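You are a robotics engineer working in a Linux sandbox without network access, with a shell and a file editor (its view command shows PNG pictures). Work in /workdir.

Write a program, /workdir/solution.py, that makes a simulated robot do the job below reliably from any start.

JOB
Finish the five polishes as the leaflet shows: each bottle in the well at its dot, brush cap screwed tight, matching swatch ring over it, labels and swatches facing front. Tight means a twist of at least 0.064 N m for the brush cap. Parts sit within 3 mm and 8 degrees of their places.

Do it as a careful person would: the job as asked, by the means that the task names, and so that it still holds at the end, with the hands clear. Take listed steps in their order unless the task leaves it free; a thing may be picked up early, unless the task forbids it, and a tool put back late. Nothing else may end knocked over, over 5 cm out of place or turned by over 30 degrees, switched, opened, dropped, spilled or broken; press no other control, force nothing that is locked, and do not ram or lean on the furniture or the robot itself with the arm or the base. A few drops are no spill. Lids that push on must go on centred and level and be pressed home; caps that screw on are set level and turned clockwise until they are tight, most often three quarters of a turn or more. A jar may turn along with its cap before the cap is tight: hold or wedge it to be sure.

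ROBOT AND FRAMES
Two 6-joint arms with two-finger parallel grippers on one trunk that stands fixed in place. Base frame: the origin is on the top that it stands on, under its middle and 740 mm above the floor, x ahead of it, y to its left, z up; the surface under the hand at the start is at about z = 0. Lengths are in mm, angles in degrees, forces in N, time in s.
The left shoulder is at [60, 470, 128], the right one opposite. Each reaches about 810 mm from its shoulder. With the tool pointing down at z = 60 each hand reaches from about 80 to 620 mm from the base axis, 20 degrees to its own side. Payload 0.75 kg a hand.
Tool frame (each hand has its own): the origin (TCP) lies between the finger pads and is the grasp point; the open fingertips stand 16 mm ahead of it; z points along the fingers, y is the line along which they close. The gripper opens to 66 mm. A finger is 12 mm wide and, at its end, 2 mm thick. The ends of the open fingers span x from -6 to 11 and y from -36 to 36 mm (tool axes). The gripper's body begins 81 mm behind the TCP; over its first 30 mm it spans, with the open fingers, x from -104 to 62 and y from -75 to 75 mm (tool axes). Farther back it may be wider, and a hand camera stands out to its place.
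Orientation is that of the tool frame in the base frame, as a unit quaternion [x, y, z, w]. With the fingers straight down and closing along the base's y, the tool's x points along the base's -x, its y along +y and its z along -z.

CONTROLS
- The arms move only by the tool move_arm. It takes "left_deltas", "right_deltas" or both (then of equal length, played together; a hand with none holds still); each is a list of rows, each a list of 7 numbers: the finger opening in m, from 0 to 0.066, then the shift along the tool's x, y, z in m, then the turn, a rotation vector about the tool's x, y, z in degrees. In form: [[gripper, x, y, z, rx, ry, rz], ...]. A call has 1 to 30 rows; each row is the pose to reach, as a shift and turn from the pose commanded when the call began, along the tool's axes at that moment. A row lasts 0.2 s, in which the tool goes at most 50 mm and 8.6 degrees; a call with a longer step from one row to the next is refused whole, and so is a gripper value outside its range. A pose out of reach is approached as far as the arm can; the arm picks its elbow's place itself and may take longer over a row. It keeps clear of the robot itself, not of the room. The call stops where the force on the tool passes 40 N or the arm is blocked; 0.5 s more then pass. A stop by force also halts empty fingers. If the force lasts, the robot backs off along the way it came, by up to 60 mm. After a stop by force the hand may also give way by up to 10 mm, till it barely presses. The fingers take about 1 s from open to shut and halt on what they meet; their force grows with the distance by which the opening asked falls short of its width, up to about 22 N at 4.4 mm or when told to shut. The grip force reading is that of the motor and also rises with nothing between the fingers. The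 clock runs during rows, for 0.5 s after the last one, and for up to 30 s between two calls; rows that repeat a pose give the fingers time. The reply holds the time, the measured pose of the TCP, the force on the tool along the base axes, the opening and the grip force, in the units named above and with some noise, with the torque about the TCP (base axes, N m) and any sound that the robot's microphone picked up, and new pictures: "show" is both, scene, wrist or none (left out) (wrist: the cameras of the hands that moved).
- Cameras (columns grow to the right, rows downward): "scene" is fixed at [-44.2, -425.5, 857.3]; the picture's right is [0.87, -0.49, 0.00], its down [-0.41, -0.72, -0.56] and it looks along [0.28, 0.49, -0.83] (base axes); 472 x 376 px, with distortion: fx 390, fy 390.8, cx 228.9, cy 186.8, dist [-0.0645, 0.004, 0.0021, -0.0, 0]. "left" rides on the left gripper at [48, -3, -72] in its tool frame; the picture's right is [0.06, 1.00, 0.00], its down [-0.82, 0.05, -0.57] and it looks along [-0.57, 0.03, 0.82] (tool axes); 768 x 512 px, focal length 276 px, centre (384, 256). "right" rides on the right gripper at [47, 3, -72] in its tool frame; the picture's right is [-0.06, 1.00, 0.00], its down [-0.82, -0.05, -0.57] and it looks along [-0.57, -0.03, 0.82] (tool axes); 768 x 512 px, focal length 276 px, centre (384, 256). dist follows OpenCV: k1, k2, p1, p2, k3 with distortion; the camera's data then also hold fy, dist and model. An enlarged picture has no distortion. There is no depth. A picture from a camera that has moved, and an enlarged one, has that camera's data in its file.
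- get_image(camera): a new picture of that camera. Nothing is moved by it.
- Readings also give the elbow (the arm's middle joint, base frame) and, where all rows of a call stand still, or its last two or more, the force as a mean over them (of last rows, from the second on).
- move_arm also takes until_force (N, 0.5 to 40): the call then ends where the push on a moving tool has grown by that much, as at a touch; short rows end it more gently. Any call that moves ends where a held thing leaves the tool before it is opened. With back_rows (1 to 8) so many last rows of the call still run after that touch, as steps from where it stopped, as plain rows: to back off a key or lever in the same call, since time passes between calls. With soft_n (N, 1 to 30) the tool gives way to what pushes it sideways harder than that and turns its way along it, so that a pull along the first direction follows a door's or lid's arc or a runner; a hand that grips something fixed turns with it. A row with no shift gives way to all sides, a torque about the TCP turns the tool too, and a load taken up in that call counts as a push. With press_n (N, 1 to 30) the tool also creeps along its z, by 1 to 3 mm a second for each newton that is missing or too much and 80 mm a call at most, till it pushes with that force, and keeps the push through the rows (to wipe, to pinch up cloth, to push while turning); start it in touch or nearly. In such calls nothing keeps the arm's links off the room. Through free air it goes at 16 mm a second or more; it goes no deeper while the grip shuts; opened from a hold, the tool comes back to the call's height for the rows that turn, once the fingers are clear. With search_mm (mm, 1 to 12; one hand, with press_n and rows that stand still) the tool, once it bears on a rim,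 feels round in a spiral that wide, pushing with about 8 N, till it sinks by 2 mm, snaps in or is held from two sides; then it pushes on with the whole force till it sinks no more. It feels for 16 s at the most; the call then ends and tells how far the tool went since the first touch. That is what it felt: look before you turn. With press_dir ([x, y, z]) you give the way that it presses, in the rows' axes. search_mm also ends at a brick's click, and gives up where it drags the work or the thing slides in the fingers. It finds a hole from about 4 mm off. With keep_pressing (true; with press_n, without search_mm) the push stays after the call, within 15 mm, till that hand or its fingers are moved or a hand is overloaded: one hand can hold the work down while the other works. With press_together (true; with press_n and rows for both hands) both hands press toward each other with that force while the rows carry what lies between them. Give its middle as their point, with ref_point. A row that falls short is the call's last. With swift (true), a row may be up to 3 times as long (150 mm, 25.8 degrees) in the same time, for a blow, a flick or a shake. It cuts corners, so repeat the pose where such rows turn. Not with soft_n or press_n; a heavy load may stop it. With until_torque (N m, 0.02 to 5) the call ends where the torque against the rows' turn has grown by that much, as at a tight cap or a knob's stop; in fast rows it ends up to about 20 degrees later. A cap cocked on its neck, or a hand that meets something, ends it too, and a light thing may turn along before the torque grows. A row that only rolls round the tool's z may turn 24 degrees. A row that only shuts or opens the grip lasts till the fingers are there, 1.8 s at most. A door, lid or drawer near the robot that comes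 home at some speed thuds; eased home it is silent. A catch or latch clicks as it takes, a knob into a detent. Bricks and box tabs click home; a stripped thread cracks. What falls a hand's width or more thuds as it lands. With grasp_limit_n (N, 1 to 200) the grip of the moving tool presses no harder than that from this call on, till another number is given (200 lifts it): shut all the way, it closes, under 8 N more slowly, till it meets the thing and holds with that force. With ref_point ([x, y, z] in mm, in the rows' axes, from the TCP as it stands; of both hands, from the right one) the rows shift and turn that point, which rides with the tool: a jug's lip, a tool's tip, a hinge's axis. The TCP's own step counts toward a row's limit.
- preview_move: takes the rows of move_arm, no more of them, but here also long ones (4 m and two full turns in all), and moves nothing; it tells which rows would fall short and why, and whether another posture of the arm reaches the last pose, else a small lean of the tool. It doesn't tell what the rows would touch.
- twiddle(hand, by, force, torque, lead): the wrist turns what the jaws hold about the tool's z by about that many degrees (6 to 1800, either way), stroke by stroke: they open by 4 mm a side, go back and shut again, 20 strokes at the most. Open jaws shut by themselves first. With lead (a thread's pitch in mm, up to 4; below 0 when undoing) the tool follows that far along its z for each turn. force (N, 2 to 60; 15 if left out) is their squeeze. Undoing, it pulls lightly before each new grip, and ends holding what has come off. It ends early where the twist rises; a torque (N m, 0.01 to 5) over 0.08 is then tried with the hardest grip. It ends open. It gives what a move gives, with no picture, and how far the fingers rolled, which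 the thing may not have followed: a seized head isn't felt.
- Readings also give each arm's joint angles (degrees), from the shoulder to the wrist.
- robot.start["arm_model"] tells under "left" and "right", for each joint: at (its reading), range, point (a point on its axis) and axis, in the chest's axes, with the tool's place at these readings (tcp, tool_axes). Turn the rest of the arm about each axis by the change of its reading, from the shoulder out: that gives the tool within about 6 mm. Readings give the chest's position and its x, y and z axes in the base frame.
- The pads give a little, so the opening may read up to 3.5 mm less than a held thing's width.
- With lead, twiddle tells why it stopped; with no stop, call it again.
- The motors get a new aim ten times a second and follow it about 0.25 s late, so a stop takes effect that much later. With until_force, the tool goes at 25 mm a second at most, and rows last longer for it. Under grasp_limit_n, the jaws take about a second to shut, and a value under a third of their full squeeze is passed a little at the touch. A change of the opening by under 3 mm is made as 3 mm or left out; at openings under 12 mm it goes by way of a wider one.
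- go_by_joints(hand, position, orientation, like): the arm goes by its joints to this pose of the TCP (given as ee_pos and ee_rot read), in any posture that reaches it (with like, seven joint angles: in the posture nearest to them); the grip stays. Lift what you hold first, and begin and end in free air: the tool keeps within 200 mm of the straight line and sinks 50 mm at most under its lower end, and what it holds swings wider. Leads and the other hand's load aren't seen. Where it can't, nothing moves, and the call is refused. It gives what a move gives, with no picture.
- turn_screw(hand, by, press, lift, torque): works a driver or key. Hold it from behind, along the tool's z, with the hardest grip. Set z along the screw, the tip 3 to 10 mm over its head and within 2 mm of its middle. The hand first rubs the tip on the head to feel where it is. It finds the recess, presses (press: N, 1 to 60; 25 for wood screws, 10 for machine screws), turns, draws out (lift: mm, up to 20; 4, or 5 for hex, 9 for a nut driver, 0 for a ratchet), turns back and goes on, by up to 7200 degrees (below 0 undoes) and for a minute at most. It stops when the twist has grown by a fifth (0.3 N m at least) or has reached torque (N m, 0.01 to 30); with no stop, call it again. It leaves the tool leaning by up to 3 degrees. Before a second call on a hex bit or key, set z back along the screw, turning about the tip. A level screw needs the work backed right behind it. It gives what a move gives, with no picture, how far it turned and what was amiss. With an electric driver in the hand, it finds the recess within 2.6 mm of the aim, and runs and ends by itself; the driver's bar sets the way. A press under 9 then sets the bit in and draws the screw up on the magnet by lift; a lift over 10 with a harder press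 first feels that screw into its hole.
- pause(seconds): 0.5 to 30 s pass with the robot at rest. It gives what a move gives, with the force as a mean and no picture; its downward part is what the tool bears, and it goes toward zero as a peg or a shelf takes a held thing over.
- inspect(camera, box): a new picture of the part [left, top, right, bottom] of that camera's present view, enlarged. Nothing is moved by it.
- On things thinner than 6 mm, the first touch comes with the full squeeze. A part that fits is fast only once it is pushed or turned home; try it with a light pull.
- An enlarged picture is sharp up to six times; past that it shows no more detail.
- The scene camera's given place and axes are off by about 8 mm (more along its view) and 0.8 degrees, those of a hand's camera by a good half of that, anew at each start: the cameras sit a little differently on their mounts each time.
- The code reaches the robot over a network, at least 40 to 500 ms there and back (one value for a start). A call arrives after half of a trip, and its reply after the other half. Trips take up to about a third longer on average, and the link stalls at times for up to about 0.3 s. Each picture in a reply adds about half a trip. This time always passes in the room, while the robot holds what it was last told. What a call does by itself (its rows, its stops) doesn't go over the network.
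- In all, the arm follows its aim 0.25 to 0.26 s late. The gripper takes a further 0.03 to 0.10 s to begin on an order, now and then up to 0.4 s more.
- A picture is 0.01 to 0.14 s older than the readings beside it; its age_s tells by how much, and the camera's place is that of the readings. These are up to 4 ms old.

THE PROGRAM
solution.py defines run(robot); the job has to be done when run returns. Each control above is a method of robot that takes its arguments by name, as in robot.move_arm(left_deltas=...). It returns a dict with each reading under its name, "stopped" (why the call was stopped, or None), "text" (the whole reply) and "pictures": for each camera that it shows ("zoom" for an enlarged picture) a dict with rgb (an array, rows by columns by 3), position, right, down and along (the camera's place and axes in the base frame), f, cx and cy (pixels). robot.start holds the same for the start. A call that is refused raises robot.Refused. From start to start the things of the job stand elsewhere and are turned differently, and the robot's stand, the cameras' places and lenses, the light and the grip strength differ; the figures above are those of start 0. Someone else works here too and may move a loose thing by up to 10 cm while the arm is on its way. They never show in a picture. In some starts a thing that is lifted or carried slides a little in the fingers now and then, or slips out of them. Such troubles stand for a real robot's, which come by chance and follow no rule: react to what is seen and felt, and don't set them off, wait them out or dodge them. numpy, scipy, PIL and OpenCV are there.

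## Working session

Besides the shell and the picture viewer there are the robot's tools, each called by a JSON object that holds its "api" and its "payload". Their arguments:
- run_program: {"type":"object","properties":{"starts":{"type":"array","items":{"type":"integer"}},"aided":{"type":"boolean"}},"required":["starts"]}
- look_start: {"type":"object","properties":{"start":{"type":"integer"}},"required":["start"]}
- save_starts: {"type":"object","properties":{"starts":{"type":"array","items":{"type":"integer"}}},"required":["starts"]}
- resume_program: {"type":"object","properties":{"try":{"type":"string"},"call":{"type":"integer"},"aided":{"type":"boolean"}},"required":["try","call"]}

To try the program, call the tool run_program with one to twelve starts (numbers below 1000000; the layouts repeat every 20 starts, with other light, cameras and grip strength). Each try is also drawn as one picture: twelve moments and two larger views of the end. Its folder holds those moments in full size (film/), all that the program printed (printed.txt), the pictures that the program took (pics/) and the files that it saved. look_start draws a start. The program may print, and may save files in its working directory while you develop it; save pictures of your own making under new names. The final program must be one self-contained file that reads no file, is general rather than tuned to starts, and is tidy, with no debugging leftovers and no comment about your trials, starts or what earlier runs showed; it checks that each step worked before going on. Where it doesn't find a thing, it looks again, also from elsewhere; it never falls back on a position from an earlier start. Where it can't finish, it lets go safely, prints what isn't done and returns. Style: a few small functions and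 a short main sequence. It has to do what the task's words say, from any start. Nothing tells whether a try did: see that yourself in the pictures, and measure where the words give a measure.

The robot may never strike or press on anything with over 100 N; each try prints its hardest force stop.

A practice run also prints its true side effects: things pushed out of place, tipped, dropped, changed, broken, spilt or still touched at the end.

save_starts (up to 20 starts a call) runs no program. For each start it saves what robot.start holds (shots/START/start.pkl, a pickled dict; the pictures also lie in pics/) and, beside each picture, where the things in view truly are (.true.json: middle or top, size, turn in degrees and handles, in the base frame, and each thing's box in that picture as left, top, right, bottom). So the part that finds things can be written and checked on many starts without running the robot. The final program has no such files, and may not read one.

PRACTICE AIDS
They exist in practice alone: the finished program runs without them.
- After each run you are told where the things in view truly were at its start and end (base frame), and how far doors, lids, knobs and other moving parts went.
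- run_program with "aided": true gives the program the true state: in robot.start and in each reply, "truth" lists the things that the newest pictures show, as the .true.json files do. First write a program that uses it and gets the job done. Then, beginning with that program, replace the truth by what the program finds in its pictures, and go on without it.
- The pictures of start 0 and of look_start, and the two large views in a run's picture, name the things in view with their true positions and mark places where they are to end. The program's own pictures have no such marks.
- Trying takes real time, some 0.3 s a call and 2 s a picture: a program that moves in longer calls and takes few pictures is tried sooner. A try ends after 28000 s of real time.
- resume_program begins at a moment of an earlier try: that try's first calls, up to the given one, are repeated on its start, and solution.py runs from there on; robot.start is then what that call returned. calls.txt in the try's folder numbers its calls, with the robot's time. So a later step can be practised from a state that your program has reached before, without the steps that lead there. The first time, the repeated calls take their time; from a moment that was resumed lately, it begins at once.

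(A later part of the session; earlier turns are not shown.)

```bash
cd /workdir && cat src/c_arm.py src/z_dbg.py
```

```text
# ---------------------------------------------------------------- arms

DOWN = frame(turn=(0, 180, 0))
WIDE_OPEN = Fingers.bulk(Fingers.open)


class Trouble(Exception):
    """A step has not gone as it should."""


def camera_of(picture):
    pose = frame(picture["position"])
    pose[:3, :3] = Rotation.from_matrix(np.c_[picture["right"], picture["down"], picture["along"]]).as_matrix()
    return pose


class Chain:
    """An arm's links. Joints: swing, upper arm from the vertical, elbow, forearm roll, wrist bend, tool roll."""
    low, high = np.array([-150, -60, 15, -150, 14, -168]), np.array([150, 79, 162, 150, 121, 168])

    def __init__(self, start, side):
        model = start["arm_model"][side]
        shoulder, elbow, wrist = np.array(model["point"])[[1, 3, 5]]
        self.shoulder = shoulder + start["chest position"]
        self.upper, self.fore, self.hand = norm(np.diff([shoulder, elbow, wrist, model["tcp"]], axis=0), axis=1)

    def pose(self, q):
        return (frame(self.shoulder, (0, 0, q[0])) @ frame(turn=(0, q[1], 0)) @ frame((0, 0, self.upper), (0, q[2], 0))
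                @ frame((0, 0, self.fore), (0, 0, q[3])) @ frame(turn=(0, q[4], 0))
                @ frame((0, 0, self.hand), (0, 0, q[5])))

    def joints(self, pose):
        x, y, z = put(pose, (0, 0, -self.hand)) - self.shoulder
        cosine = (x * x + y * y + z * z - self.upper ** 2 - self.fore ** 2) / (2 * self.upper * self.fore)
        bend = np.arccos(np.clip(cosine, -1, 1))
        lean = np.arctan2(np.hypot(x, y), z) - np.arctan2(self.fore * np.sin(bend), self.upper + self.fore * np.cos(bend))
        arm = np.degrees([np.arctan2(y, x), lean, bend])
        m = (spin(arm[0]) @ frame(turn=(0, arm[1] + arm[2], 0)))[:3, :3].T @ pose[:3, :3]
        return np.r_[arm, np.degrees([np.arctan2(m[1, 2], m[0, 2]), np.arccos(np.clip(m[2, 2], -1, 1)),
                                      np.arctan2(m[2, 1], -m[2, 0])])]

    def play(self, q):
        """How far each joint sags below its aim, and the dead band that friction adds either way."""
        x, y, _ = self.pose(q)[:3, 3] - self.shoulder
        out = np.hypot(x, y) / 500
        return np.array([0, -.95 * out, -.75 * out, 0, 0, 0]), np.array([.11, .8 * out, .42, .19, .26, .1])


class Arm:
    """One arm with its camera. Its poses are true ones: the errors found by calibrate are taken out."""

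    def __init__(self, robot, side, headroom):
        self.robot, self.side, self.sign, self.headroom = robot, side, 1 if side == "left" else -1, headroom
        self.chain = Chain(robot.start, side)
        self.errors, self.stand = np.zeros(6), np.eye(4)
        self.opening, self.held, self.hold = Fingers.open, None, None
        self.read(robot.start)
        aim = self.chain.pose(self.q + self.chain.play(self.q)[0])
        self.aim = self.chain.joints(frame(aim[:3, 3], 5 * np.round(turn_of(aim @ DOWN) / 5)) @ DOWN)
        self.trim = np.zeros((2, 6))
        picture = robot.start["pictures"][side]
        self.given_mount = self.mount = inv(self.chain.pose(self.q)) @ camera_of(picture)
        self.lens = View(picture, np.eye(4))

    def read(self, reply):
        pose = frame(reply[self.side + "_ee_pos"])
        pose[:3, :3] = Rotation.from_quat(reply[self.side + "_ee_rot"]).as_matrix()
        self.q, self.gap, self.reply = self.chain.joints(pose), reply[self.side + "_finger_gap"], reply

    @property
    def pose(self):
        return self.posed(self.q)

    @property
    def carried(self):
        """The pose of the part in the fingers."""
        return self.pose @ inv(self.hold)

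    @property
    def load(self):
        return put(inv(self.hold), self.held.shape.corners) if self.held else np.zeros((0, 3))

    def posed(self, q):
        return self.stand @ self.chain.pose(q + self.errors)

    def joints(self, pose):
        return self.chain.joints(inv(self.stand) @ pose) - self.errors

    def leeway(self, pose):
        """Degrees left to the nearest joint limit; below 0 the pose is out of reach."""
        q = self.joints(pose)
        return min((q - Chain.low).min(), (Chain.high - q).min())

    def within_reach(self, pose):
        """The pose, its tool leaning toward the shoulder by as much as the arm needs to get there."""
        x, y, _ = pose[:3, 3] - self.chain.shoulder
        for lean in range(60):
            leaning = frame(pose[:3, 3], lean * np.array([y, -x, 0]) / np.hypot(x, y)) @ frame(-pose[:3, 3]) @ pose
            if self.joints(leaning)[2] >= Chain.low[2]:
                return leaning
        return pose

    def aloft(self, pose, load):
        """The pose raised till hand and load pass over everything on the table."""
        return raised(pose, max(0, self.headroom() - put(pose, np.vstack([WIDE_OPEN, load]))[:, 2].min()))

    def upright(self, pose, load):
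        """The pose over the same spot with the tool pointing down and its roll at the middle of its range."""
        x, y, _ = pose[:3, 3] - self.chain.shoulder
        return self.within_reach(self.aloft(frame(pose[:3, 3], (0, 0, np.degrees(np.arctan2(y, x)))) @ DOWN, load))

    def route(self, a, b, step=30):
        """Poses along the straight way from a to b, turning whichever way the wrist allows; None if neither does."""
        turn = b @ inv(a)
        yaw, shift = yaw_of(turn), b[:3, 3] - a[:3, 3]
        lean = turn_of(spin(-yaw) @ turn)
        for yaw in (yaw, yaw - np.copysign(360, yaw)):
            count = int(max(norm(shift) / step, np.hypot(yaw, norm(lean)) / 6.5)) + 1
            poses = [frame(a[:3, 3] + t * shift, (0, 0, t * yaw)) @ frame(turn=t * lean) @ frame(-a[:3, 3]) @ a
                     for t in np.arange(count + 1) / count]
            jumps = abs(np.diff([self.joints(pose) for pose in poses], axis=0)).max()
            if jumps < 30 and min(map(self.leeway, poses[1:])) > min(self.leeway(a), 0) - 6:
                return poses[1:]
        return None

    def journey(self, a, b, load):
        """Poses that lead up from a, across and down to b; None if there is no such way."""
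        start, end = (self.within_reach(self.aloft(pose, load)) for pose in (a, b))
        for via in ([], [start], [end], [start, end]):
            stops = [a, start, *(self.upright(pose, load) for pose in via), end, b]
            legs = [self.route(p, q) for p, q in zip(stops, stops[1:]) if abs(offset(p, q)).max() > .01]
            if None not in legs:
                return sum(legs, [])
        return None

    def travel(self, goal):
        poses = self.journey(self.pose, goal, self.load)
        if poses is None:
            raise Trouble(f"the {self.side} arm finds no way to {goal[:3, 3].round()}")
        self.follow(poses)

    def shift(self, goal, step=30, touching=False):
        """Straight to the goal."""
        self.follow(self.route(self.pose, goal, step) or [], touching)

    def follow(self, poses, touching=False):
        """Takes the tool through the poses, aiming past each by the joints' sag and friction.

        What the joints still lack at the end of a free move trims the next moves in that direction.
        """
        for first in range(0, len(poses), 26):
            before, q, lag, aims, rising = self.q, self.q, self.aim - self.q, [], np.zeros(6, int)
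            for pose in poses[first:first + 26]:
                goal = self.joints(pose)
                sag, band = self.chain.play(goal)
                rising = np.where(abs(goal - q) > .02, goal > q, rising)
                needed = sag + band * (2 * rising - 1) + self.trim[rising, range(6)]
                q, lag = goal, lag + np.clip(abs(goal - q) / .12, 0, 1) * (needed - lag)
                aims.append(q + lag)
            aim = self.aim  #DBG
            self.send(aims)
            DBG.move(self, before, aim, aims, q, touching)  #DBG
            if self.reply["stopped"]:
                self.aim = self.q
                raise Trouble(self.reply["stopped"])
            if not touching:
                self.trim[rising, range(6)] += .45 * np.clip(q - self.q, -.5, .5) * (abs(q - before) > .1)
                self.trim = np.clip(self.trim, -.8, .8)

    def send(self, aims):
        start, steps = self.chain.pose(self.aim), [np.zeros(6)]
        for self.aim in aims:
            step = offset(start, self.chain.pose(self.aim))
            if norm(step[3:] - steps[-1][3:]) > 8.4 or norm(step[:3] - steps[-1][:3]) > 49:
                steps.append((step + steps[-1]) / 2)
            steps.append(step)
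        self.play_rows(steps[1:])

    def play_rows(self, steps, **options):
        rows = [[self.opening / 1000, *(float(x) / 1000 for x in step[:3]), *map(float, step[3:])] for step in steps]
        self.read(self.robot.move_arm(**{self.side + "_deltas": rows}, **options))

    def settle(self, goal, within, point=(0, 0, 0)):
        """Moves to the goal, a few times if need be, till that point of the tool is this close to its place."""
        for attempt in range(5):
            miss = put(goal, point) - put(self.pose, point)
            if norm(miss[:2]) < within and abs(miss[2]) < 2.5 * within and norm(offset(goal, self.pose)[3:]) < 1:
                break
            self.shift(goal, 8)
        DBG.note('settle', attempt, put(goal, point) - put(self.pose, point))  #DBG

    def steer(self, point, target):
        """The turns of the shoulder and of the wrist that take this point of the tool to the target."""
        def miss(turns):
            return np.r_[put(self.posed(self.q + (0, turns[0], 0, *turns[1:], 0)), point) - target, .2 * turns[1:]]

        turns = least_squares(miss, np.zeros(3)).x
        return np.array([0, turns[0], 0, 0, 0, 0]), np.array([0, 0, 0, *turns[1:], 0])

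    def dip(self, point, target, beyond):
        """Lowers that point of the tool through the target.

        The wrist lines it up and the shoulder alone lets it down, since the big joints move in jerks.
        """
        for attempt in range(4):
            shoulder, wrist = self.steer(point, target)
            if norm((put(self.posed(self.q + shoulder), point) - target)[:2]) < .35:
                break
            self.follow([self.posed(self.q + wrist)])
        shoulder = self.steer(point, target)[0]  #DBG
        DBG.note('lined up', attempt, (put(self.posed(self.q + shoulder), point) - target)[:2], 'over', (put(self.pose, point) - target)[2])  #DBG
        shoulder = self.steer(point, target - (0, 0, beyond))[0]
        self.follow([self.posed(self.q + shoulder * share) for share in (.4, .7, 1)], touching=True)

    def roll(self, angle, step, **options):
        """Turns the last joint alone. Gives the twist against a clockwise turn, in N m."""
        count = int(abs(angle) / step) + 1
        self.play_rows([(0, 0, 0, 0, 0, angle * (k + 1) / count) for k in range(count)], **options)
        self.aim = self.q if self.reply["stopped"] else self.aim + (0, 0, 0, 0, 0, angle)
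        return self.reply[self.side + "_torque"][2]

    def grip(self, opening, force=200):
        self.opening = opening
        self.play_rows(np.zeros((2, 6)), grasp_limit_n=force)
        if self.reply["stopped"]:
            self.aim = self.q

    def look(self, at=None, zoom=1):
        """A view from the hand's camera. Given points, it is enlarged round them, up to this zoom."""
        if at is None:
            picture = self.robot.get_image(camera=self.side)["pictures"][self.side]
        else:
            size = np.array(self.lens.rgb.shape[1::-1])
            pixels = self.lens.pixels(put(inv(self.pose @ self.mount), np.atleast_2d(at)))
            zoom = np.clip(min(size / (np.ptp(pixels, axis=0) + 30)), 1.1, zoom)
            half = size / zoom / 2
            middle = np.clip((pixels.min(0) + pixels.max(0)) / 2, half, size - half)
            box = [int(edge) for edge in (*(middle - half), *(middle + half))]
            picture = self.robot.inspect(camera=self.side, box=box)["pictures"]["zoom"]
        self.q = self.chain.joints(camera_of(picture) @ inv(self.given_mount))
        view = View(picture, self.pose @ self.mount, zoom)
        view = view.without(put(self.pose, Fingers.shadow(self.gap) * (1, side, 1)) for side in (1, -1))
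        DBG.view(self, view, picture)  #DBG
        return view

    def calibrate(self, sightings):
        """Finds the camera's true mount and the joints' errors from (joints, view, rack's pose) sightings.

        Gives the rack's pose.
        """
        self.mount = inv(spot_fingers([view for _, view, _ in sightings], self.given_mount)) @ self.given_mount
        seen = [(q, inv(view.camera) @ rack) for q, view, rack in sightings if rack is not None]
        rack = on_table(self.chain.pose(seen[0][0]) @ self.mount @ seen[0][1])
        slack = np.r_[1, 1, 1, 3, 3, 3, 40, 40, 3, .5, .5, 10, .4, .4, .8, .2, .2, .2]

        def misfit(x):
            mount, place = self.mount @ frame(x[12:15], x[15:]), rack @ frame(x[6:9], x[9:12])
            misses = [offset(self.chain.pose(q + x[:6]) @ mount, place @ inv(in_view)) for q, in_view in seen]
            return np.r_[(np.array(misses) / (.5, .5, .5, .15, .15, .15)).ravel(), x / slack]

        x = least_squares(misfit, np.zeros(18), loss="soft_l1", f_scale=2).x
        DBG.note('misfit', np.sqrt((misfit(x)[:-18].reshape(-1, 6) ** 2).mean(1)))  #DBG
        self.errors, place = x[:6], rack @ frame(x[6:9], x[9:12])
        self.stand, self.mount = on_table(place) @ inv(place), self.mount @ frame(x[12:15], x[15:])
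        return on_table(place)


import pickle, time, traceback
np.set_printoptions(precision=2, suppress=True, linewidth=200)
class DBG:
    f = open('log.txt', 'w'); views = []; moves = []; last = None; im = None; bench = None; t = 0; calls = 0; pecks = 0; sounds = []
    def note(*a):
        print('%4.0f c%d v%d' % (DBG.t, DBG.calls, len(DBG.views) - 1), *[('%.2f' % x if isinstance(x, (float, np.floating)) else x) for x in a], file=DBG.f, flush=True)
    def parts(ps):
        for p in ps: DBG.note(' ', p, None if p.pose is None else (p.pose[:3, 3].round(), round(yaw_of(p.pose)), round(tilt_of(p.pose)), p.front_known))
    def move(arm, before, aim, aims, q, touching):
        DBG.moves.append(dict(side=arm.side, before=before, aim=aim, aims=np.array(aims[-2:]), n=len(aims), goal=q, q=arm.q, touching=touching, t=DBG.t, stopped=arm.reply['stopped'], load=arm.held is not None, F=arm.reply[arm.side + '_force'], trim=arm.trim.copy()))
        if arm.reply['stopped']: DBG.note('STOPPED', arm.side, arm.reply['stopped'])
    def flush():
        if DBG.last is not None: cv2.imwrite('v%03d.jpg' % (len(DBG.views) - 1), DBG.im, [cv2.IMWRITE_JPEG_QUALITY, 85])
    def view(arm, view, picture):
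        DBG.flush(); DBG.last = view.rgb; DBG.im = view.rgb[..., ::-1].copy(); b = DBG.bench
        DBG.views.append(dict(side=arm.side, camera=view.camera, tool=arm.pose, gap=arm.gap, call=DBG.calls, q=arm.q, zoom=view.zoom, lens={k: picture[k] for k in ('f', 'cx', 'cy')}, hold=arm.hold,
            held=arm.held and b.parts.index(arm.held), rack=b.rack, parts=[None if p.pose is None else p.pose.copy() for p in b.parts]))
    def fit(view, shape, pose, fit, floor):
        if view.rgb is not DBG.last or fit < .3: return
        uv = view.trace(pose, visible_edges(view, shape, pose, floor))[0]
        for u in uv[(sample(view.clear, uv) > .5)]: cv2.circle(DBG.im, tuple(int(a * 8) for a in u), 7, (0, 255, 0) if fit > .55 else (255, 128, 0), -1, cv2.LINE_AA, 3)
    def contact(bench, arm, bottle, target, ray):
        turn = spin(-np.degrees(np.arctan2(ray[1], ray[0]))); felt = arm.carried[:3, 3] - target
        view = arm.look(put(arm.carried, [(0, 0, -30), (0, 0, 15)]), 3); hold, pose, cp = arm.hold, bottle.pose, arm.held.pose
        see_in_hand(arm, view); bench.see(view, bottle, 4)
        DBG.note('PECK', 'AB'[DBG.pecks % 2], 'in' if felt[2] < -2.5 else 'no', 'steep %.0f' % np.degrees(np.arccos(-ray[2])), 'felt', put(turn, felt), 'seen', put(turn, arm.carried[:3, 3] - put(bottle.pose, (0, 0, 47))), 'tilts', tilt_of(arm.carried), tilt_of(bottle.pose))
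        arm.hold, bottle.pose, arm.held.pose = hold, pose, cp
class Counted:
    def __init__(s, r): s.r = r; s.start = r.start; s.Refused = r.Refused
    def __getattr__(s, n):
        def call(**k):
            out = getattr(s.r, n)(**k); DBG.calls += 1; DBG.t = out.get('t', DBG.t)
            for l in out.get('text', '').split('\n'):
                if any(w in l for w in ('sound', 'heard', 'thud', 'crack', 'click', 'out of reach', 'short')): DBG.note('TEXT', l[:160])
            return out
        return call
_run = run
def run(robot):
    try: _run(Counted(robot))
    except Exception: DBG.note(traceback.format_exc()); print(traceback.format_exc()[-600:])
    DBG.flush(); DBG.note('FINISHED cpu', time.process_time()); pickle.dump(dict(views=DBG.views, moves=DBG.moves), open('log.pkl', 'wb'))
```

```bash
cd /workdir && cat src/d_bench.py
```

```text
# ---------------------------------------------------------------- the bench and what stands on it

SURE = .6


class Part:
    """A bottle, cap or ring. Its pose is None while it is still to be found."""

    def __init__(self, shape, colour, near):
        self.shape, self.colour, self.pose, self.near = shape, colour, None, near
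        self.stances, self.front_known = shape.stances[:shape.usual], shape is not Bottle

    def __str__(self):
        return f"{self.colour} {self.shape.name}"

    @property
    def middle(self):
        return put(self.pose, (0, 0, self.shape.height / 2))

    @property
    def lies(self):
        return tilt_of(self.pose) > 45

    @property
    def opening(self):
        return self.shape.width + (8 if self.lies else 12)

    def lose(self, near):
        self.pose, self.near = None, near[:2]
        self.stances, self.front_known = self.shape.stances, self.shape is not Bottle

    def holds(self):
        shape = self.shape
        if not self.lies:
            return [grasp(shape, turn, lean, shape.pad) for lean in shape.leans for turn in shape.turns]
        turns = np.arange(0, 360, 7.5) if shape is Cap else shape.turns
        holds = [grasp(shape, turn, lean, (3, 0, 10)) for lean in shape.lying_leans for turn in turns]
        return [hold for hold in holds if tilt_of(self.pose @ hold @ DOWN) < 52]

    def tool(self, hold):
        """Where the tool goes to take the part. Beside a lying part the lower finger just touches the ground;
        if the hand is rolled to keep off a wall, the upper finger passes close by the part."""
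        tool = self.pose @ hold
        if not self.lies:
            return tool
        tool = frame(tool[:3, 1] * (1, 1, 0) * -10 * tool[2, 1]) @ tool
        sunk = self.middle[2] - self.shape.width / 2 - put(tool, Fingers.bulk(self.opening))[:, 2].min()
        return tool @ frame((0, 0, max(sunk, 0) / tool[2, 2]))


class Polish:
    def __init__(self, index, colour):
        self.index, self.colour, self.fault = index, colour, None
        self.bottle, self.cap, self.ring = Part(Bottle, colour, (280, 310)), None, Part(Ring, colour, (280, -280))


def box(pose, corners):
    low, high = np.min(corners, axis=0), np.max(corners, axis=0)
    return inv(pose @ frame((low + high) / 2)), (high - low) / 2


def grasp(shape, turn, lean, pad):
    """The tool's pose in the frame of the part that it holds. It leans toward the side of its camera."""
    tool = spin(turn) @ DOWN @ frame(turn=(0, -lean, 0)) @ frame(np.negative(pad))
    return raised(tool, shape.tips - put(tool, Fingers.corners(0)[1:3])[:, 2].min())


def strain(arm, tool, opening, boxes, load):
    """What speaks against the hand's going there: tight joints, little room and a lean. Infinite if it can't."""
    leeway = arm.leeway(tool)
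    leeway = leeway if leeway < 0 else min(leeway, arm.leeway(arm.aloft(tool, load)))
    if leeway < 0:
        return np.inf
    bulk = Fingers.bulk(opening)
    points = put(tool, bulk)
    room = (abs(points @ boxes[0][:, :3, :3].transpose(0, 2, 1) + boxes[0][:, None, :3, 3]) - boxes[1]).max(2).min()
    room = min(room, points[bulk[:, 2] < -40, 2].min() - BOARD)
    return np.inf if room < -3 else max(0, 14 - leeway) + 3 * max(0, 7 - room) + .2 * tilt_of(tool @ DOWN)


def easiest_end(arm, shape, start, hold, goals, boxes):
    """Of the goals, given as (pose, cost), the one that is easiest to take a held part to, as (cost, pose)."""
    load = put(inv(hold), shape.corners)
    ends = [(cost + strain(arm, goal @ hold, shape.width + 8, boxes, load)
             + abs(arm.joints(goal @ hold)[5] - arm.joints(start)[5]) / 90, goal) for goal, cost in goals]
    for cost, goal in sorted(ends, key=lambda end: end[0])[:3]:
        if cost < np.inf and arm.journey(start, goal @ hold, load) is not None:
            return cost, goal
    return np.inf, None


class Bench:
    """What is known of the table, and the ways to look at it."""

    def __init__(self, robot):
        self.rack = self.holder = None
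        self.left, self.right = self.arms = Arm(robot, "left", self.headroom), Arm(robot, "right", self.headroom)
        self.polishes = [Polish(index, colour) for index, colour in enumerate(Rack.colours)]
        self.bottles = [polish.bottle for polish in self.polishes]
        self.rings = [polish.ring for polish in self.polishes]
        self.caps = [Part(Cap, "gold", (280, -280)) for _ in self.polishes]
        self.parts = self.bottles + self.caps + self.rings

    def well(self, polish, height=0):
        return self.rack @ frame(Rack.wells[polish.index] + (0, 0, height))

    def resting(self):
        return [part for part in self.parts if part.pose is not None and part not in (self.left.held, self.right.held)]

    def headroom(self):
        tops = [part.pose[2, 3] + part.shape.height for part in self.resting() if part.shape is Cap]
        return max([60, *tops]) + 13

    def obstacles(self, apart_from=None):
        """Boxes round the camera pole, the arms' stands, the leaflet behind the rack and everything seen."""
        boxes = [box(np.eye(4), [(-45, -45, 0), (45, 45, 900)])] + ([self.holder] if self.holder else [])
        boxes += [box(frame(arm.chain.shoulder), [(-60, -60, -130), (60, 60, 60)]) for arm in self.arms]
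        if self.rack is not None:
            foot = max(385, put(self.rack, Rack.wells)[:, 0].max() + 70)
            boxes += [box(frame((foot, self.rack[1, 3], 0), (0, 20, 0)), [(0, -260, 0), (150, 260, 285)]),
                      box(self.rack, [Rack.half * (-1, -1, 0), Rack.half])]
        boxes += [box(part.pose, solid) for part in self.resting() if part is not apart_from for solid in part.shape.solids]
        return np.array([into for into, _ in boxes]), np.array([[half] for _, half in boxes])

    def plan(self, part, goals):
        """The easiest grasp that takes the part to one of the goals, as (cost, arm, hold)."""
        boxes, best = self.obstacles(part), (np.inf, None, None)
        picks = [(strain(arm, part.tool(hold), part.opening, boxes, put(inv(hold), part.shape.corners)), arm, hold)
                 for arm in self.arms for hold in part.holds()]
        for cost, arm, hold in sorted(picks, key=lambda pick: pick[0]):
            if cost + .2 * tilt_of(hold @ DOWN) + 1 < best[0]:
                cost += easiest_end(arm, part.shape, part.tool(hold), hold, goals, boxes)[0]
                best = (cost, arm, hold) if cost < best[0] else best
        return best

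    def stopovers(self, part, goals):
        """Free places on the table from which the part can be taken on to the goals, as (pose, cost)."""
        intos, halves = self.obstacles(part)
        there, places = copy.copy(part), []
        for x, y, yaw in grid((130, 185), (0, -70, 70, -150, 150), (0, 90, 180, 270)):
            there.pose = frame((x, y, 0), (0, 0, yaw))
            if (abs(intos @ (x, y, 10, 1))[:, :3] - halves[:, 0]).max(1).min() > 38:
                places.append((there.pose, min(self.plan(there, goals)[0], 200) + abs(y) / 15))
        return places

    def park(self, arm):
        rest = frame((250, 400 * arm.sign, 210)) @ DOWN
        if norm((arm.pose - rest)[:3, 3]) > 30:
            arm.travel(rest)

    def go(self, arm, tool):
        """Takes the arm there, once the other one is out of its way."""
        other = self.right if arm is self.left else self.left
        if other.pose[1, 3] * other.sign < 290 or norm((other.pose - tool)[:2, 3]) < 280:
            self.park(other)
        arm.travel(arm.within_reach(tool))

    def look_at(self, arm, point, height, yaws=(0, 45, -45, 90, -90), lean=0):
        """A view of the point from above, with the first of these yaws that the hand has room for; or None."""
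        arm.opening = arm.opening if arm.held else Fingers.open
        for yaw in yaws:
            tool = frame(point, (0, 0, yaw)) @ DOWN @ frame(turn=(0, -lean, 0)) @ frame((0, 0, -height))
            tool = arm.within_reach(arm.aloft(tool, arm.load))
            if strain(arm, tool, Fingers.open, self.obstacles(), arm.load) < 25:
                self.go(arm, tool)
                return arm.look()
        return None

    def look_at_front(self, polish):
        """A close view of the polish, if possible from the side of the dots."""
        well = level(self.well(polish))
        arm = min(self.arms, key=lambda arm: norm(arm.chain.shoulder - well[:3, 3]))
        for yaw in (0, 25, -25, 50, -50, 90, -90, 180):
            side = well @ spin(90 + yaw)
            if self.look_at(arm, put(side, (-25, 0, 0)), 120, [yaw_of(side)]):
                return arm.look(put(well, (0, 0, Bottle.neck)), 2.5)
        raise Trouble("the hand can't get a view of the polish")

    def unhidden(self, view, part=None):
        """The view less the known parts, or less those that are nearer than this part."""
        def distance(other):
            return norm(put(other.pose, (0, 0, other.shape.height)) - view.camera[:3, 3])

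        others = [other for other in self.parts if other.pose is not None and other is not part
                  and (part is None or distance(other) < distance(part))]
        return view.without(put(other.pose, solid) for other in others for solid in other.shape.solids
                            if view.scale(other.middle) < view.focal / 30)

    def see(self, view, part, reach=5, poses=()):
        """Updates the part's pose from the view. Tells whether it is still about where it was."""
        in_rack = (abs(put(inv(self.rack), part.pose[:3, 3])) < Rack.half + 40).all() and not part.lies
        colour = None if in_rack and part.shape is Ring else part.colour
        pose, fit = track(self.unhidden(view, part), part.shape, colour, [part.pose, *poses], reach,
                          LOOSE if in_rack else STANDING, Rack.half[2] + 1 if in_rack else -np.inf, .3)
        DBG.note('see', part, fit, offset(part.pose, pose))  #DBG
        part.pose = pose if fit > .45 else part.pose
        return fit > .45

    def see_label(self, view, bottle):
        """Turns the bottle's pose so that its front is the face that shows the label, if one does."""
        for turn in () if bottle.lies else (0, 90, 180, 270):
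            if label_share(self.unhidden(view, bottle), bottle.pose @ spin(turn)) > .55:
                bottle.pose, bottle.front_known = bottle.pose @ spin(turn), True
                return

    def see_rack(self, view):
        """Updates the rack's pose from the view. Tells whether it is still about where it was."""
        view = self.unhidden(view)
        pose = match(view, Rack, [self.rack @ spin(a) for a in span(2, 1)], grid(span(7, .7), span(7, .7), [0]))
        pose, fit = refine(view, Rack, pose, (3, 3, 2, .5, .5, 2), least=.2)
        DBG.fit(view, Rack, pose, fit, -9)  #DBG
        DBG.note('see rack', fit, offset(self.rack, pose))  #DBG
        self.rack = pose if fit > .5 else self.rack
        return fit > .5

    def search_rack(self, arm):
        """Looks over the middle of the table. Gives (joints, view, rack's pose)."""
        for y, x in grid((60, 150, 0), (280, 350, 210)):
            view = self.look_at(arm, (x, y * arm.sign, 0), 260)
            rack, fit = spot_rack(self.unhidden(view)) if view else (None, 0)
            if fit > SURE:
                return arm.q, view, rack
        raise Trouble("the rack is nowhere to be seen")

    def find_rack_again(self, arm):
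        """Searches for the rack, and moves with it the parts that it holds."""
        rack = on_table(self.search_rack(arm)[2])
        for part in self.resting():
            if (abs(put(inv(self.rack), part.pose[:3, 3]))[:2] < Rack.half[:2]).all():
                part.pose = rack @ inv(on_table(self.rack)) @ part.pose
        self.rack = rack

    def calibrate(self, arm):
        """Looks at the rack from several sides, which tells where hand and camera truly are."""
        sightings = [self.search_rack(arm)]
        rack = sightings[0][2]
        near_end = min(put(rack, [(-45, 0, 0), (45, 0, 0)]), key=lambda point: -point[1] * arm.sign) * (1, 1, 0)
        for height, yaw, lean in ((150, 0, 0), (125, -55, 0), (140, 50, 0), (130, 0, 20), (180, -25, 10), (180, 25, 0)):
            view = self.look_at(arm, near_end + (12, 0, 0), height, [yaw * arm.sign], lean)
            if view:
                pose, fit = spot_rack(view)
                sightings.append((arm.q, view, pose if fit > .75 else None))
            if sum(pose is not None for _, _, pose in sightings) == 5:
                break
        rack = arm.calibrate(sightings)
        if self.rack is None or norm(offset(self.rack, rack) / (25, 25, 25, 4, 4, 4)) > 1:
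            self.rack = rack
        arm.stand = self.rack @ inv(rack) @ arm.stand
        DBG.note('calibrated', arm.side, len(sightings), arm.errors, (arm.mount - arm.given_mount)[:3, 3], offset(np.eye(4), arm.stand), rack[:2, 3], yaw_of(rack))  #DBG

    def search(self, parts):
        """Looks over the table till these parts are found, beginning where they are most likely to be."""
        missing = [part for part in parts if part.pose is None]
        if not missing:
            return
        near = np.add(missing[0].near, (-20, 0))
        others = sorted(grid((160, 260, 360), span(420, 140)), key=lambda point: norm(point - near))
        for x, y in [near, *others]:
            view = self.look_at(self.left if y > 0 else self.right, (x, y, 0), 200)
            if view:
                self.note_parts(view, parts)
            if all(part.pose is not None for part in parts):
                break
        DBG.parts(parts)  #DBG

    def note_parts(self, view, parts):
        """Enters those of the missing parts that the view shows."""
        for turn, part in [(turn, part) for turn in range(4) for part in parts]:
            if part.pose is None and turn < len(part.stances):
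                for pose, fit in spot(self.unhidden(view), part.shape, part.colour, part.stances[turn])[:1]:
                    DBG.note('spot', part, turn, fit, pose[:3, 3])  #DBG
                    part.pose = pose if fit > SURE else None
        for part in parts:
            if part.pose is not None and not part.front_known and self.see(view, part, 4):
                self.see_label(view, part)

    def note_holder(self):
        """The block that the caps stand in runs along their row, and may go on for one more hole at either end."""
        row = sorted((cap.pose[:3, 3] * (1, 1, 0) for cap in self.caps if cap.pose is not None and not cap.lies),
                     key=lambda point: point[1])
        if len(row) > 1:
            x, y, _ = row[-1] - row[0]
            along = frame(row[0], (0, 0, np.degrees(np.arctan2(y, x))))
            self.holder = box(along, [(-66, -14.5, 0), (np.hypot(x, y) + 66, 14.5, HOLDER)])

    def read_label(self, bottle):
        """Looks at the bottle's faces in turn till one shows the label."""
        arm = self.left if bottle.pose[1, 3] > 0 else self.right
        for yaw in sorted(yaw_of(bottle.pose) % 90 + np.arange(-180, 180, 90), key=lambda yaw: -abs(yaw)):
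            if bottle.front_known or bottle.lies:
                return
            point = put(frame(bottle.pose[:3, 3], (0, 0, yaw)), (-25, 0, 0))
            view = self.look_at(arm, point, 115, (yaw, yaw + 30, yaw - 30))
            if view:
                self.note_parts(view, [other for other in self.bottles if other.pose is not None])
```

```bash
cd /workdir && cat src/e_job.py
```

```text
# ---------------------------------------------------------------- handling

def over(tool, height):
    """The tool's pose drawn up by this much in the plane between its fingers."""
    up = np.array([0, 0, 1]) - tool[2, 1] * tool[:3, 1]
    return frame(up / norm(up) * height) @ tool


def aside(tool, distance):
    """The tool's pose shifted toward its camera's side; less so the more it leans that way already."""
    side = tool[:3, 0] * (1, 1, 0)
    return frame(side / norm(side) * distance * max(0, 1 - tilt_of(tool @ DOWN) / 35)) @ tool


def holding(arm, part):
    return abs(arm.gap - part.shape.width + 1.2) < 2.5


def see_in_hand(arm, view, floor=-np.inf):
    """Measures where the part now sits between the pads. What is under the floor is hidden."""
    part, expected, pad = arm.held, arm.carried, arm.pose @ frame(arm.held.shape.pad)
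    if not holding(arm, part):
        raise Trouble(f"the {part} has slipped out")
    shape = HeldCap if part.shape is Cap else part.shape
    if shape is not HeldCap:
        view = copy.copy(view)
        view.clear = np.pad(np.ones(np.subtract(view.clear.shape, 6), "f4"), 3)

    def fitted(guess):
        return refine(view, shape, guess, (2, .5, 2, .7, 2, 1.5), floor, 3, .2, pad)

    poses = [pad @ frame(turn=(0, pitch, 0)) @ inv(pad) @ expected for pitch in span(20, 2)]
    shifts = grid(span(8.4, .6), [0], span(9, .6)) @ pad[:3, :3].T
    still, slid = fitted(expected), fitted(match(view, shape, poses, shifts, floor=floor, least=.2))
    pose, fit = slid if slid[1] > still[1] + .05 else still
    DBG.fit(view, shape, pose, fit, floor)  #DBG
    DBG.note('in hand', part, still[1], slid[1], offset(expected, pose))  #DBG
    if fit > .5:
        arm.hold = inv(pose) @ arm.pose
    part.pose = arm.carried


def grab(bench, arm, part, hold):
    """Closes the fingers on the part, after a last look at it from just above."""
    arm.opening = Fingers.open
    bench.go(arm, over(part.tool(hold), 44))
    view = arm.look(part.middle, 2)
    if not bench.see(view, part, 8, [part.pose @ spin(turn) for turn in (-6, 6) if part.shape is not Cap]):
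        part.lose(part.middle)
        raise Trouble(f"the {part} is no longer where it was")
    tool = part.tool(hold)
    arm.grip(part.opening)
    arm.settle(over(tool, 14), 1.5)
    arm.shift(tool, 4, touching=part.lies)
    if not part.lies:
        arm.settle(tool, 1)
    arm.grip(0)
    DBG.note('gap', arm.gap, offset(tool, arm.pose))  #DBG
    if not holding(arm, part):
        raise Trouble(f"the fingers have missed the {part}")
    arm.held, arm.hold = part, hold
    if part.lies:
        arm.hold = hold @ frame(offset(part.pose @ hold, arm.pose)[:3] * (1, 0, 1))


def hover(bench, arm, goal, height, zoom=2):
    """Carries the part to a little over the goal, and gives a view of both."""
    bench.go(arm, aside(raised(goal @ arm.hold, height), -20 * (arm.held.shape is Ring)))
    view = arm.look(np.vstack([put(arm.pose, arm.load), put(goal, (0, 0, -25))]), zoom)
    see_in_hand(arm, view)
    return view


def lower(arm, goal, entry, end=0, point=(0, 0, 0)):
    """Lowers the part to this end height over the goal. At the entry height that point of it has to slip in."""
    tool, point = goal @ arm.hold, put(inv(arm.hold), point)
    arm.shift(raised(tool, entry + 4), 6)
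    arm.settle(raised(tool, entry + 4), 1, point)
    for height in (entry - 8, end) if entry - 8 > end + 4 else (end,):
        arm.shift(raised(tool, height), 3, touching=True)
        left = put(arm.pose, point) - put(raised(tool, height), point)
        DBG.note('lowered', height, left, arm.reply[arm.side + '_force'])  #DBG
        if left[2] > 5:
            raise Trouble(f"the {arm.held} does not go in")


def release(arm):
    """Lets go, draws back and gives a view of the part."""
    part, arm.held.pose = arm.held, arm.carried
    arm.grip(part.shape.width + 10)
    arm.held = None
    return step_back(arm, part)


def step_back(arm, part):
    above = arm.within_reach(raised(arm.pose, 44))
    arm.shift(above, 8)
    arm.opening = Fingers.open
    arm.shift(arm.within_reach(aside(arm.aloft(above, arm.load), 30)), 8)
    return arm.look(part.middle, 2)


def set_down(bench, arm, places):
    """Stands the part on the table, at the easiest of these places."""
    part = arm.held
    place = easiest_end(arm, part.shape, arm.pose, arm.hold, places, bench.obstacles())[1]
    if place is None:
        raise Trouble(f"there is no place to put the {part} down")
    hover(bench, arm, place, 15, 1.5)
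    lower(arm, place, 0, -3)
    view = release(arm)
    if not bench.see(view, part):
        part.lose(place[:3, 3])


def fetch(bench, part, goal):
    """Gets the part into a hand that can take it to the goal, by way of the table if need be.

    Gives the arm and the goal, which for a cap is turned to suit the hand.
    """
    goals = [(goal @ spin(turn), 0) for turn in (Cap.turns if part.shape is Cap else [0])]
    for _ in range(4):
        arm, places = next((arm for arm in bench.arms if arm.held is part), None), []
        if arm is None:
            bench.search([part])
            if part.pose is None:
                raise Trouble(f"the {part} is nowhere to be seen")
            bench.read_label(part)
            cost, arm, hold = bench.plan(part, goals if part.front_known else [])
            if cost > 60 and part.shape is not Cap:
                places = bench.stopovers(part, goals)
                cost, arm, hold = min((cost, arm, hold), bench.plan(part, places), key=lambda way: way[0])
            if arm is None:
                raise Trouble(f"neither hand can take the {part}")
            DBG.note('PLAN', part, len(places), cost, arm.side, 'lean', tilt_of(hold @ DOWN), arm.joints(part.tool(hold)))  #DBG
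            grab(bench, arm, part, hold)
            arm.shift(arm.within_reach(over(arm.pose, 35)), 6)
        cost, end = easiest_end(arm, part.shape, arm.pose, arm.hold, goals, bench.obstacles())
        if end is not None and part.front_known:
            DBG.note('END', cost, arm.joints(end @ arm.hold))  #DBG
            return arm, end
        if part.shape is Cap:
            break
        set_down(bench, arm, places or bench.stopovers(part, goals))
    raise Trouble(f"the {part} can't be brought to its place")


def recover(bench):
    """Draws the hands up from whatever they touch, and notes what they have dropped."""
    for arm in bench.arms:
        if arm.held and not holding(arm, arm.held):
            arm.held.lose(arm.pose[:3, 3])
            arm.held = None
        if not arm.held and arm.gap < 40:
            arm.grip(arm.gap + 10)
        arm.shift(arm.within_reach(arm.aloft(arm.pose, arm.load)), 8)


def leave(bench, arm):
    """Lays down what the hand still holds, and parks it."""
    if arm.held:
        part = arm.held
        places = bench.stopovers(part, [])
        if part.shape is Cap:
            places = [(raised(place, Cap.brush), cost) for place, cost in places]
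        set_down(bench, arm, places)
    bench.park(arm)


# ---------------------------------------------------------------- the leaflet's steps

DITHER = [(0, 0), (0, 0), (0, 0), (.7, 0), (-.7, 0), (0, 0), (1.4, 0), (-1.4, 0)]


def require(bench, arm, seen):
    """A place in the rack that isn't seen where it was has moved with the rack."""
    if not seen:
        bench.find_rack_again(arm)
        raise Trouble("the rack is not as it was")


def stand_bottle(bench, polish):
    bottle, depth = polish.bottle, Rack.half[2] - Rack.floor
    arm, goal = fetch(bench, bottle, level(bench.well(polish)))
    require(bench, arm, bench.see_rack(hover(bench, arm, goal, depth + 14, 1.3)))
    lower(arm, level(bench.well(polish)), depth, -2)
    view = release(arm)
    if not bench.see(view, bottle):
        bottle.lose(bottle.middle)
        raise Trouble("the bottle is not in its well")
    bench.see_label(view, bottle)
    bench.see_rack(view)
    DBG.note('BOTTLE', offset(bench.well(polish), bottle.pose))  #DBG
    if (abs(offset(bench.well(polish), bottle.pose)) > (3.5, 3.5, 3.5, 4, 4, 7)).any():
        raise Trouble("the bottle does not sit right in its well")


def rim_height(bench, view, polish):
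    """How high the cap's rim is over the bottle's base; None unless the view shows the cap on the bottle."""
    if not (bench.see(view, polish.cap, 8) and bench.see(view, polish.bottle)):
        return None
    shoulder, rim = put(polish.bottle.pose, (0, 0, Bottle.height)), polish.cap.pose[:3, 3]
    DBG.note('RIM', Bottle.height + view.height_over(shoulder, rim), rim - shoulder, tilt_of(polish.cap.pose), tilt_of(polish.bottle.pose))  #DBG
    return Bottle.height + view.height_over(shoulder, rim) if norm((rim - shoulder)[:2]) < 5 else None


def peck(bench, arm, bottle):
    """Sets the cap lightly on the neck, again and again, till it slips over it. Its brush is in the bottle."""
    felt = np.inf
    for count, dither in enumerate(DITHER):
        view = arm.look(put(arm.carried, [(0, 0, -30), (0, 0, 15)]), 3)
        see_in_hand(arm, view)
        rim = put(inv(arm.hold), (0, 0, 0))
        hanging = frame(put(arm.carried, (0, 0, 4 - Bottle.neck)), (0, 0, yaw_of(bottle.pose)))
        if not bench.see(view, bottle, 4, [hanging]):
            raise Trouble("the bottle is out of sight")
        neck = put(bottle.pose, (0, 0, Bottle.neck))
        DBG.note('hovering', arm.carried[:3, 3] - neck, 'felt', felt - neck[2])  #DBG
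        if arm.carried[2, 3] < neck[2] - 2:
            return
        if norm((arm.carried[:3, 3] - neck)[:2]) > 5:
            raise Trouble("the brush has missed the bottle")
        ray = (neck - view.camera[:3, 3]) / norm(neck - view.camera[:3, 3])
        if abs(felt - neck[2]) < 2.5:
            neck = neck + ray * (felt - neck[2]) * ray[2] / (ray[2] ** 2 + .1)
        target = put(frame(neck, (0, 0, np.degrees(np.arctan2(ray[1], ray[0])))), (*dither, 0))
        tool = frame(target, (0, 0, yaw_of(arm.carried))) @ arm.hold
        DBG.pecks += 1  #DBG
        if DBG.pecks % 2:  #DBG
            arm.shift(raised(tool, 4), 2.5)  #DBG
            arm.shift(raised(tool, -6), 2.5, touching=True)  #DBG
        else:  #DBG
            arm.shift(raised(tool, 4), 2.5)
            arm.dip(rim, target, 6)
        DBG.contact(bench, arm, bottle, target, ray)  #DBG
        if arm.carried[2, 3] < target[2] - 2.5:
            return
        felt = min(felt, arm.carried[2, 3])
        arm.shift(raised(tool, arm.carried[2, 3] - target[2] + 9), 3)


def seat_cap(bench, polish):
    bottle = polish.bottle
    if polish.cap is None:
        taken = [other.cap for other in bench.polishes]
        polish.cap = min((cap for cap in bench.caps if cap not in taken),
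                         key=lambda cap: (2, 0) if cap.pose is None else (cap.lies, -cap.pose[1, 3]))
    cap, neck = polish.cap, level(bottle.pose @ frame((0, 0, Bottle.neck)))
    if cap in bench.resting() and norm(offset(neck, cap.pose)[:3]) < 8:
        _, arm, hold = bench.plan(cap, [(cap.pose, 0)])
        if arm is None:
            raise Trouble("neither hand can take the cap")
        grab(bench, arm, cap, hold)
        arm.shift(raised(arm.pose, 8), 3)
    else:
        arm, neck = fetch(bench, cap, neck)
        require(bench, arm, bench.see(hover(bench, arm, neck, Cap.brush + 9, 2.5), bottle))
        neck[:3, 3] = put(bottle.pose, (0, 0, Bottle.neck))
        lower(arm, neck, Cap.brush, 10, (0, 0, -Cap.brush))
    peck(bench, arm, bottle)
    seat = frame(put(bench.well(polish), (0, 0, Bottle.neck - 8)) - arm.carried[:3, 3])
    arm.shift(raised(arm.pose, min(seat[2, 3], 0)), 2.5, touching=True)
    bottle.pose[2, 3] = bench.well(polish)[2, 3]
    height = rim_height(bench, release(arm), polish)
    if height is None:
        cap.lose(cap.middle)
    if height is None or height > Bottle.neck - 2.5:
        raise Trouble("the cap has not slipped over the neck")


def tighten(arm, tool):
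    """Turns the cap clockwise, stroke by stroke, till it twists back at the fingers. Tells whether it does."""
    for _ in range(6):
        arm.settle(tool, 1)
        arm.grip(0, force=16)
        twist = arm.roll(280, 10, until_torque=.09)
        if arm.reply["stopped"]:
            twists = [arm.roll(9, 3) for _ in range(3)]
            DBG.note('  stopped', arm.reply['stopped'], twist, np.array(twists), arm.q[5])  #DBG
            twist = max(twists)
        DBG.note('stroke', twist, arm.q[5], arm.gap, offset(tool, arm.pose)[:3])  #DBG
        arm.grip(Cap.width + 9)
        if twist > .16:
            return True
        arm.roll(arm.joints(tool)[5] - arm.q[5], 20)
    return False


def screw_cap(bench, polish):
    cap = polish.cap
    arm = min(bench.arms, key=lambda arm: norm(arm.chain.shoulder - cap.middle))

    def wound_back():
        axis = frame((*polish.bottle.pose[:2, 3] / 2 + cap.middle[:2] / 2, cap.pose[2, 3]))
        tool = arm.within_reach(axis @ grasp(Cap, 0, 0, (0, 0, 6)))
        return arm.posed(np.r_[arm.joints(tool)[:5], -150])

    arm.opening = Fingers.open
    bench.go(arm, raised(wound_back(), 42))
    require(bench, arm, rim_height(bench, arm.look(cap.middle, 2.5), polish) is not None)
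    arm.grip(Cap.width + 9)
    arm.shift(wound_back(), 5)
    tight = tighten(arm, wound_back())
    cap.pose[2, 3] = polish.bottle.pose[2, 3] + Bottle.height + 1
    height = rim_height(bench, step_back(arm, cap), polish)
    if not tight or height is None or height > Bottle.height + 3.5 or tilt_of(cap.pose) > 4:
        raise Trouble("the cap is not screwed down tight")


def ring_goal(bench, polish):
    """The ring's place on the bottle's shoulder. It is turned halfway with the bottle, which has play in its well."""
    well = level(bench.well(polish, Bottle.height))
    return well @ spin(np.clip(yaw_of(inv(well) @ polish.bottle.pose), -4, 4) / 2)


def ring_sits(bench, view, polish):
    """Tells whether the view shows the ring round the foot of the cap, its swatch to the front."""
    ring, cap = polish.ring, polish.cap
    if not bench.see(view, cap):
        return False
    ring.pose = frame(put(cap.pose, (0, 0, -1)), (0, 0, yaw_of(ring.pose)))
    if not bench.see(view, ring, 1.5):
        return False
    top = put(cap.pose, (0, 0, Cap.height))
    below = view.height_over(put(ring.pose, (0, 0, Ring.height)), top)
    DBG.note('RING', below, offset(ring_goal(bench, polish), ring.pose), top - put(bench.well(polish), (0, 0, 71)))  #DBG
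    return (abs(below - (Cap.height + 1 - Ring.height)) < 3
            and (abs(offset(ring_goal(bench, polish), ring.pose)) < (4.5, 4.5, 5, 6, 6, 5)).all())


def hang_ring(bench, polish):
    ring, cap = polish.ring, polish.cap
    arm, goal = fetch(bench, ring, ring_goal(bench, polish))
    require(bench, arm, bench.see(hover(bench, arm, goal, Cap.height + 13), cap))
    goal[:3, 3] = put(cap.pose, (0, 0, Cap.height)) - (0, 0, Cap.height + 1)
    lower(arm, goal, Cap.height + 1, -1)
    if not ring_sits(bench, release(arm), polish):
        view = bench.look_at_front(polish)
        if ring_sits(bench, view, polish):
            return
        if not bench.see(view, ring, 8):
            ring.lose(ring.middle)
        raise Trouble("the ring does not sit right")


def work_through(bench, step, polishes):
    """Does the step for each polish that is in order so far, trying again where it goes wrong."""
    for polish in [polish for polish in polishes if polish.fault is None]:
        for _ in range(6):
            try:
                if polish.fault:
                    recover(bench)
                DBG.note('=====', step.__name__, polish.colour)  #DBG
                step(bench, polish)
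                polish.fault = None
                break
            except (Trouble, bench.left.robot.Refused) as trouble:
                polish.fault = str(trouble)
                DBG.note('TROUBLE', trouble)  #DBG
        if polish.fault:
            clear_hands(bench)


def clear_hands(bench):
    for arm in bench.arms:
        for _ in range(3):
            try:
                recover(bench)
                leave(bench, arm)
                break
            except (Trouble, arm.robot.Refused) as trouble:
                print(f"The {arm.side} hand is not clear yet: {trouble}")


def run(robot):
    bench = Bench(robot)
    DBG.bench = bench  #DBG
    try:
        bench.calibrate(bench.right)
        bench.calibrate(bench.left)
        from_left = sorted(bench.polishes, key=lambda polish: -bench.well(polish)[1, 3])
        bench.search(bench.bottles)
        work_through(bench, stand_bottle, from_left[::-1])
        bench.search(bench.caps + bench.rings)
        bench.note_holder()
        work_through(bench, seat_cap, from_left)
        work_through(bench, screw_cap, from_left[::-1])
        work_through(bench, hang_ring, from_left)
    except (Trouble, robot.Refused) as trouble:
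        print(f"The job is not done: {trouble}")
    clear_hands(bench)
    for polish in bench.polishes:
        if polish.fault:
            print(f"The {polish.colour} polish is not done: {polish.fault}")
```

```bash
cd /workdir && for s in 205 209 210 211 215 218; do echo == $s; grep -E "WELL|text|TEXT" runs/020_start$s/log.txt | cut -c1-520; done; echo; cat runs/020_start206/log.txt | head -20; cat runs/020_start206/calls.txt | cut -c1-200
```

```text
== 205
  38 c21 v9 WELL 0
  96 c45 v16    text 6s [0.5, -2.4, 3.2] ["left joints allow a turn about the tool's z of: [140.0, -200.0]", 'the left tool went since the first touch: [-0.2, -1.3, -10.9]', 'stopped in row 3 (left hand): it sank and bears again, or is held from two sides; the commanded pose is now the measured one']
  96 c45 v16 WELLTRY 2 before [-1.83  1.24 15.37 -0.01 -0.29 -0.1 ] after [-0.77  1.02  0.28 -0.15 -0.1   0.15]
== 209
  44 c24 v10 WELL 0
 102 c50 v16    text 11s [0.6, -2.4, 2.0] ["left joints allow a turn about the tool's z of: [210.0, -130.0]", 'the left tool went since the first touch: [-5.4, 1.1, -11.8]', 'stopped in row 3 (left hand): it sank and bears again, or is held from two sides; the commanded pose is now the measured one']
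 102 c50 v16 WELLTRY 2 before [-1.66  0.95 15.07 -0.13  0.09 -0.01] after [-0.87 -1.85  0.15  0.42  0.61  0.08]
== 210
  36 c22 v9 WELL 3
  82 c41 v12    text 21s [-4.9, 6.4, 6.1] ["left joints allow a turn about the tool's z of: [150.0, -190.0]", 'the left tool went since the first touch: [-0.3, -0.5, 0.0]']
  82 c41 v12 WELLTRY 2 before [-1.89 -0.81 15.78 -0.07 -0.06  0.03] after [-0.01 -0.97  0.79  0.62 -0.7  -0.22]
== 211
  42 c26 v11 WELL 3
 111 c55 v20    text 19s [-6.0, 6.4, 9.0] ["left joints allow a turn about the tool's z of: [140.0, -200.0]", 'the left tool went since the first touch: [1.5, -3.9, -0.1]']
 111 c55 v20 WELLTRY 2 before [ 1.45 -1.37 17.01  0.34 -0.19  0.18] after [ 8.74  2.94 11.17  0.02 -0.38  0.02]
== 215
  40 c24 v10 WELL 0
 102 c46 v14    text 20s [1.5, -2.6, 0.5] ["left joints allow a turn about the tool's z of: [150.0, -200.0]", 'the left tool went since the first touch: [-7.6, 6.0, -6.0]', 'stopped in row 3 (left hand): it sank and bears again, or is held from two sides; the commanded pose is now the measured one']
 102 c46 v14 WELLTRY 2 before [-0.41  1.91 16.44 -0.1   0.13  0.19] after [-0.55 -0.43  7.25  0.98 -2.2   0.04]
== 218
  39 c24 v10 WELL 2
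  93 c56 v17    text 5s [-1.5, 1.2, 0.9] ["left joints allow a turn about the tool's z of: [130.0, -210.0]", 'the left tool went since the first touch: [-0.6, 0.0, -10.2]', 'stopped in row 3 (left hand): it sank and bears again, or is held from two sides; the commanded pose is now the measured one']
  93 c56 v17 WELLTRY 2 before [-0.04  1.87 16.25 -0.06 -0.25  0.  ] after [-0.62  0.37  0.36 -0.64 -0.05  0.02]

  13 c7 v2 Traceback (most recent call last):
  File "solution.py", line 1480, in run
    try: _run(Counted(robot))
         ~~~~^^^^^^^^^^^^^^^^
  File "solution.py", line 1505, in _run
    bench.calibrate(bench.right); bench.calibrate(bench.left)
    ~~~~~~~~~~~~~~~^^^^^^^^^^^^^
  File "solution.py", line 987, in calibrate
    view = self.look_at(arm, near_end + (12, 0, 0), height, [yaw * arm.sign], lean)
  File "solution.py", line 913, in look_at
    self.go(arm, tool)
    ~~~~~~~^^^^^^^^^^^
  File "solution.py", line 904, in go
    arm.travel(arm.within_reach(tool))
    ~~~~~~~~~~^^^^^^^^^^^^^^^^^^^^^^^^
  File "solution.py", line 620, in travel
    raise Trouble(f"the {self.side} arm finds no way to {goal[:3, 3].round()}")
<run_path>.Trouble: the right arm finds no way to [374.  17. 140.]

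  13 c7 v2 FINISHED cpu 1.57
1 3.7 s move_arm
2 6.9 s move_arm
3 7.2 s get_image
4 9.6 s move_arm
5 9.9 s get_image
6 13.1 s move_arm
7 13.3 s get_image
```

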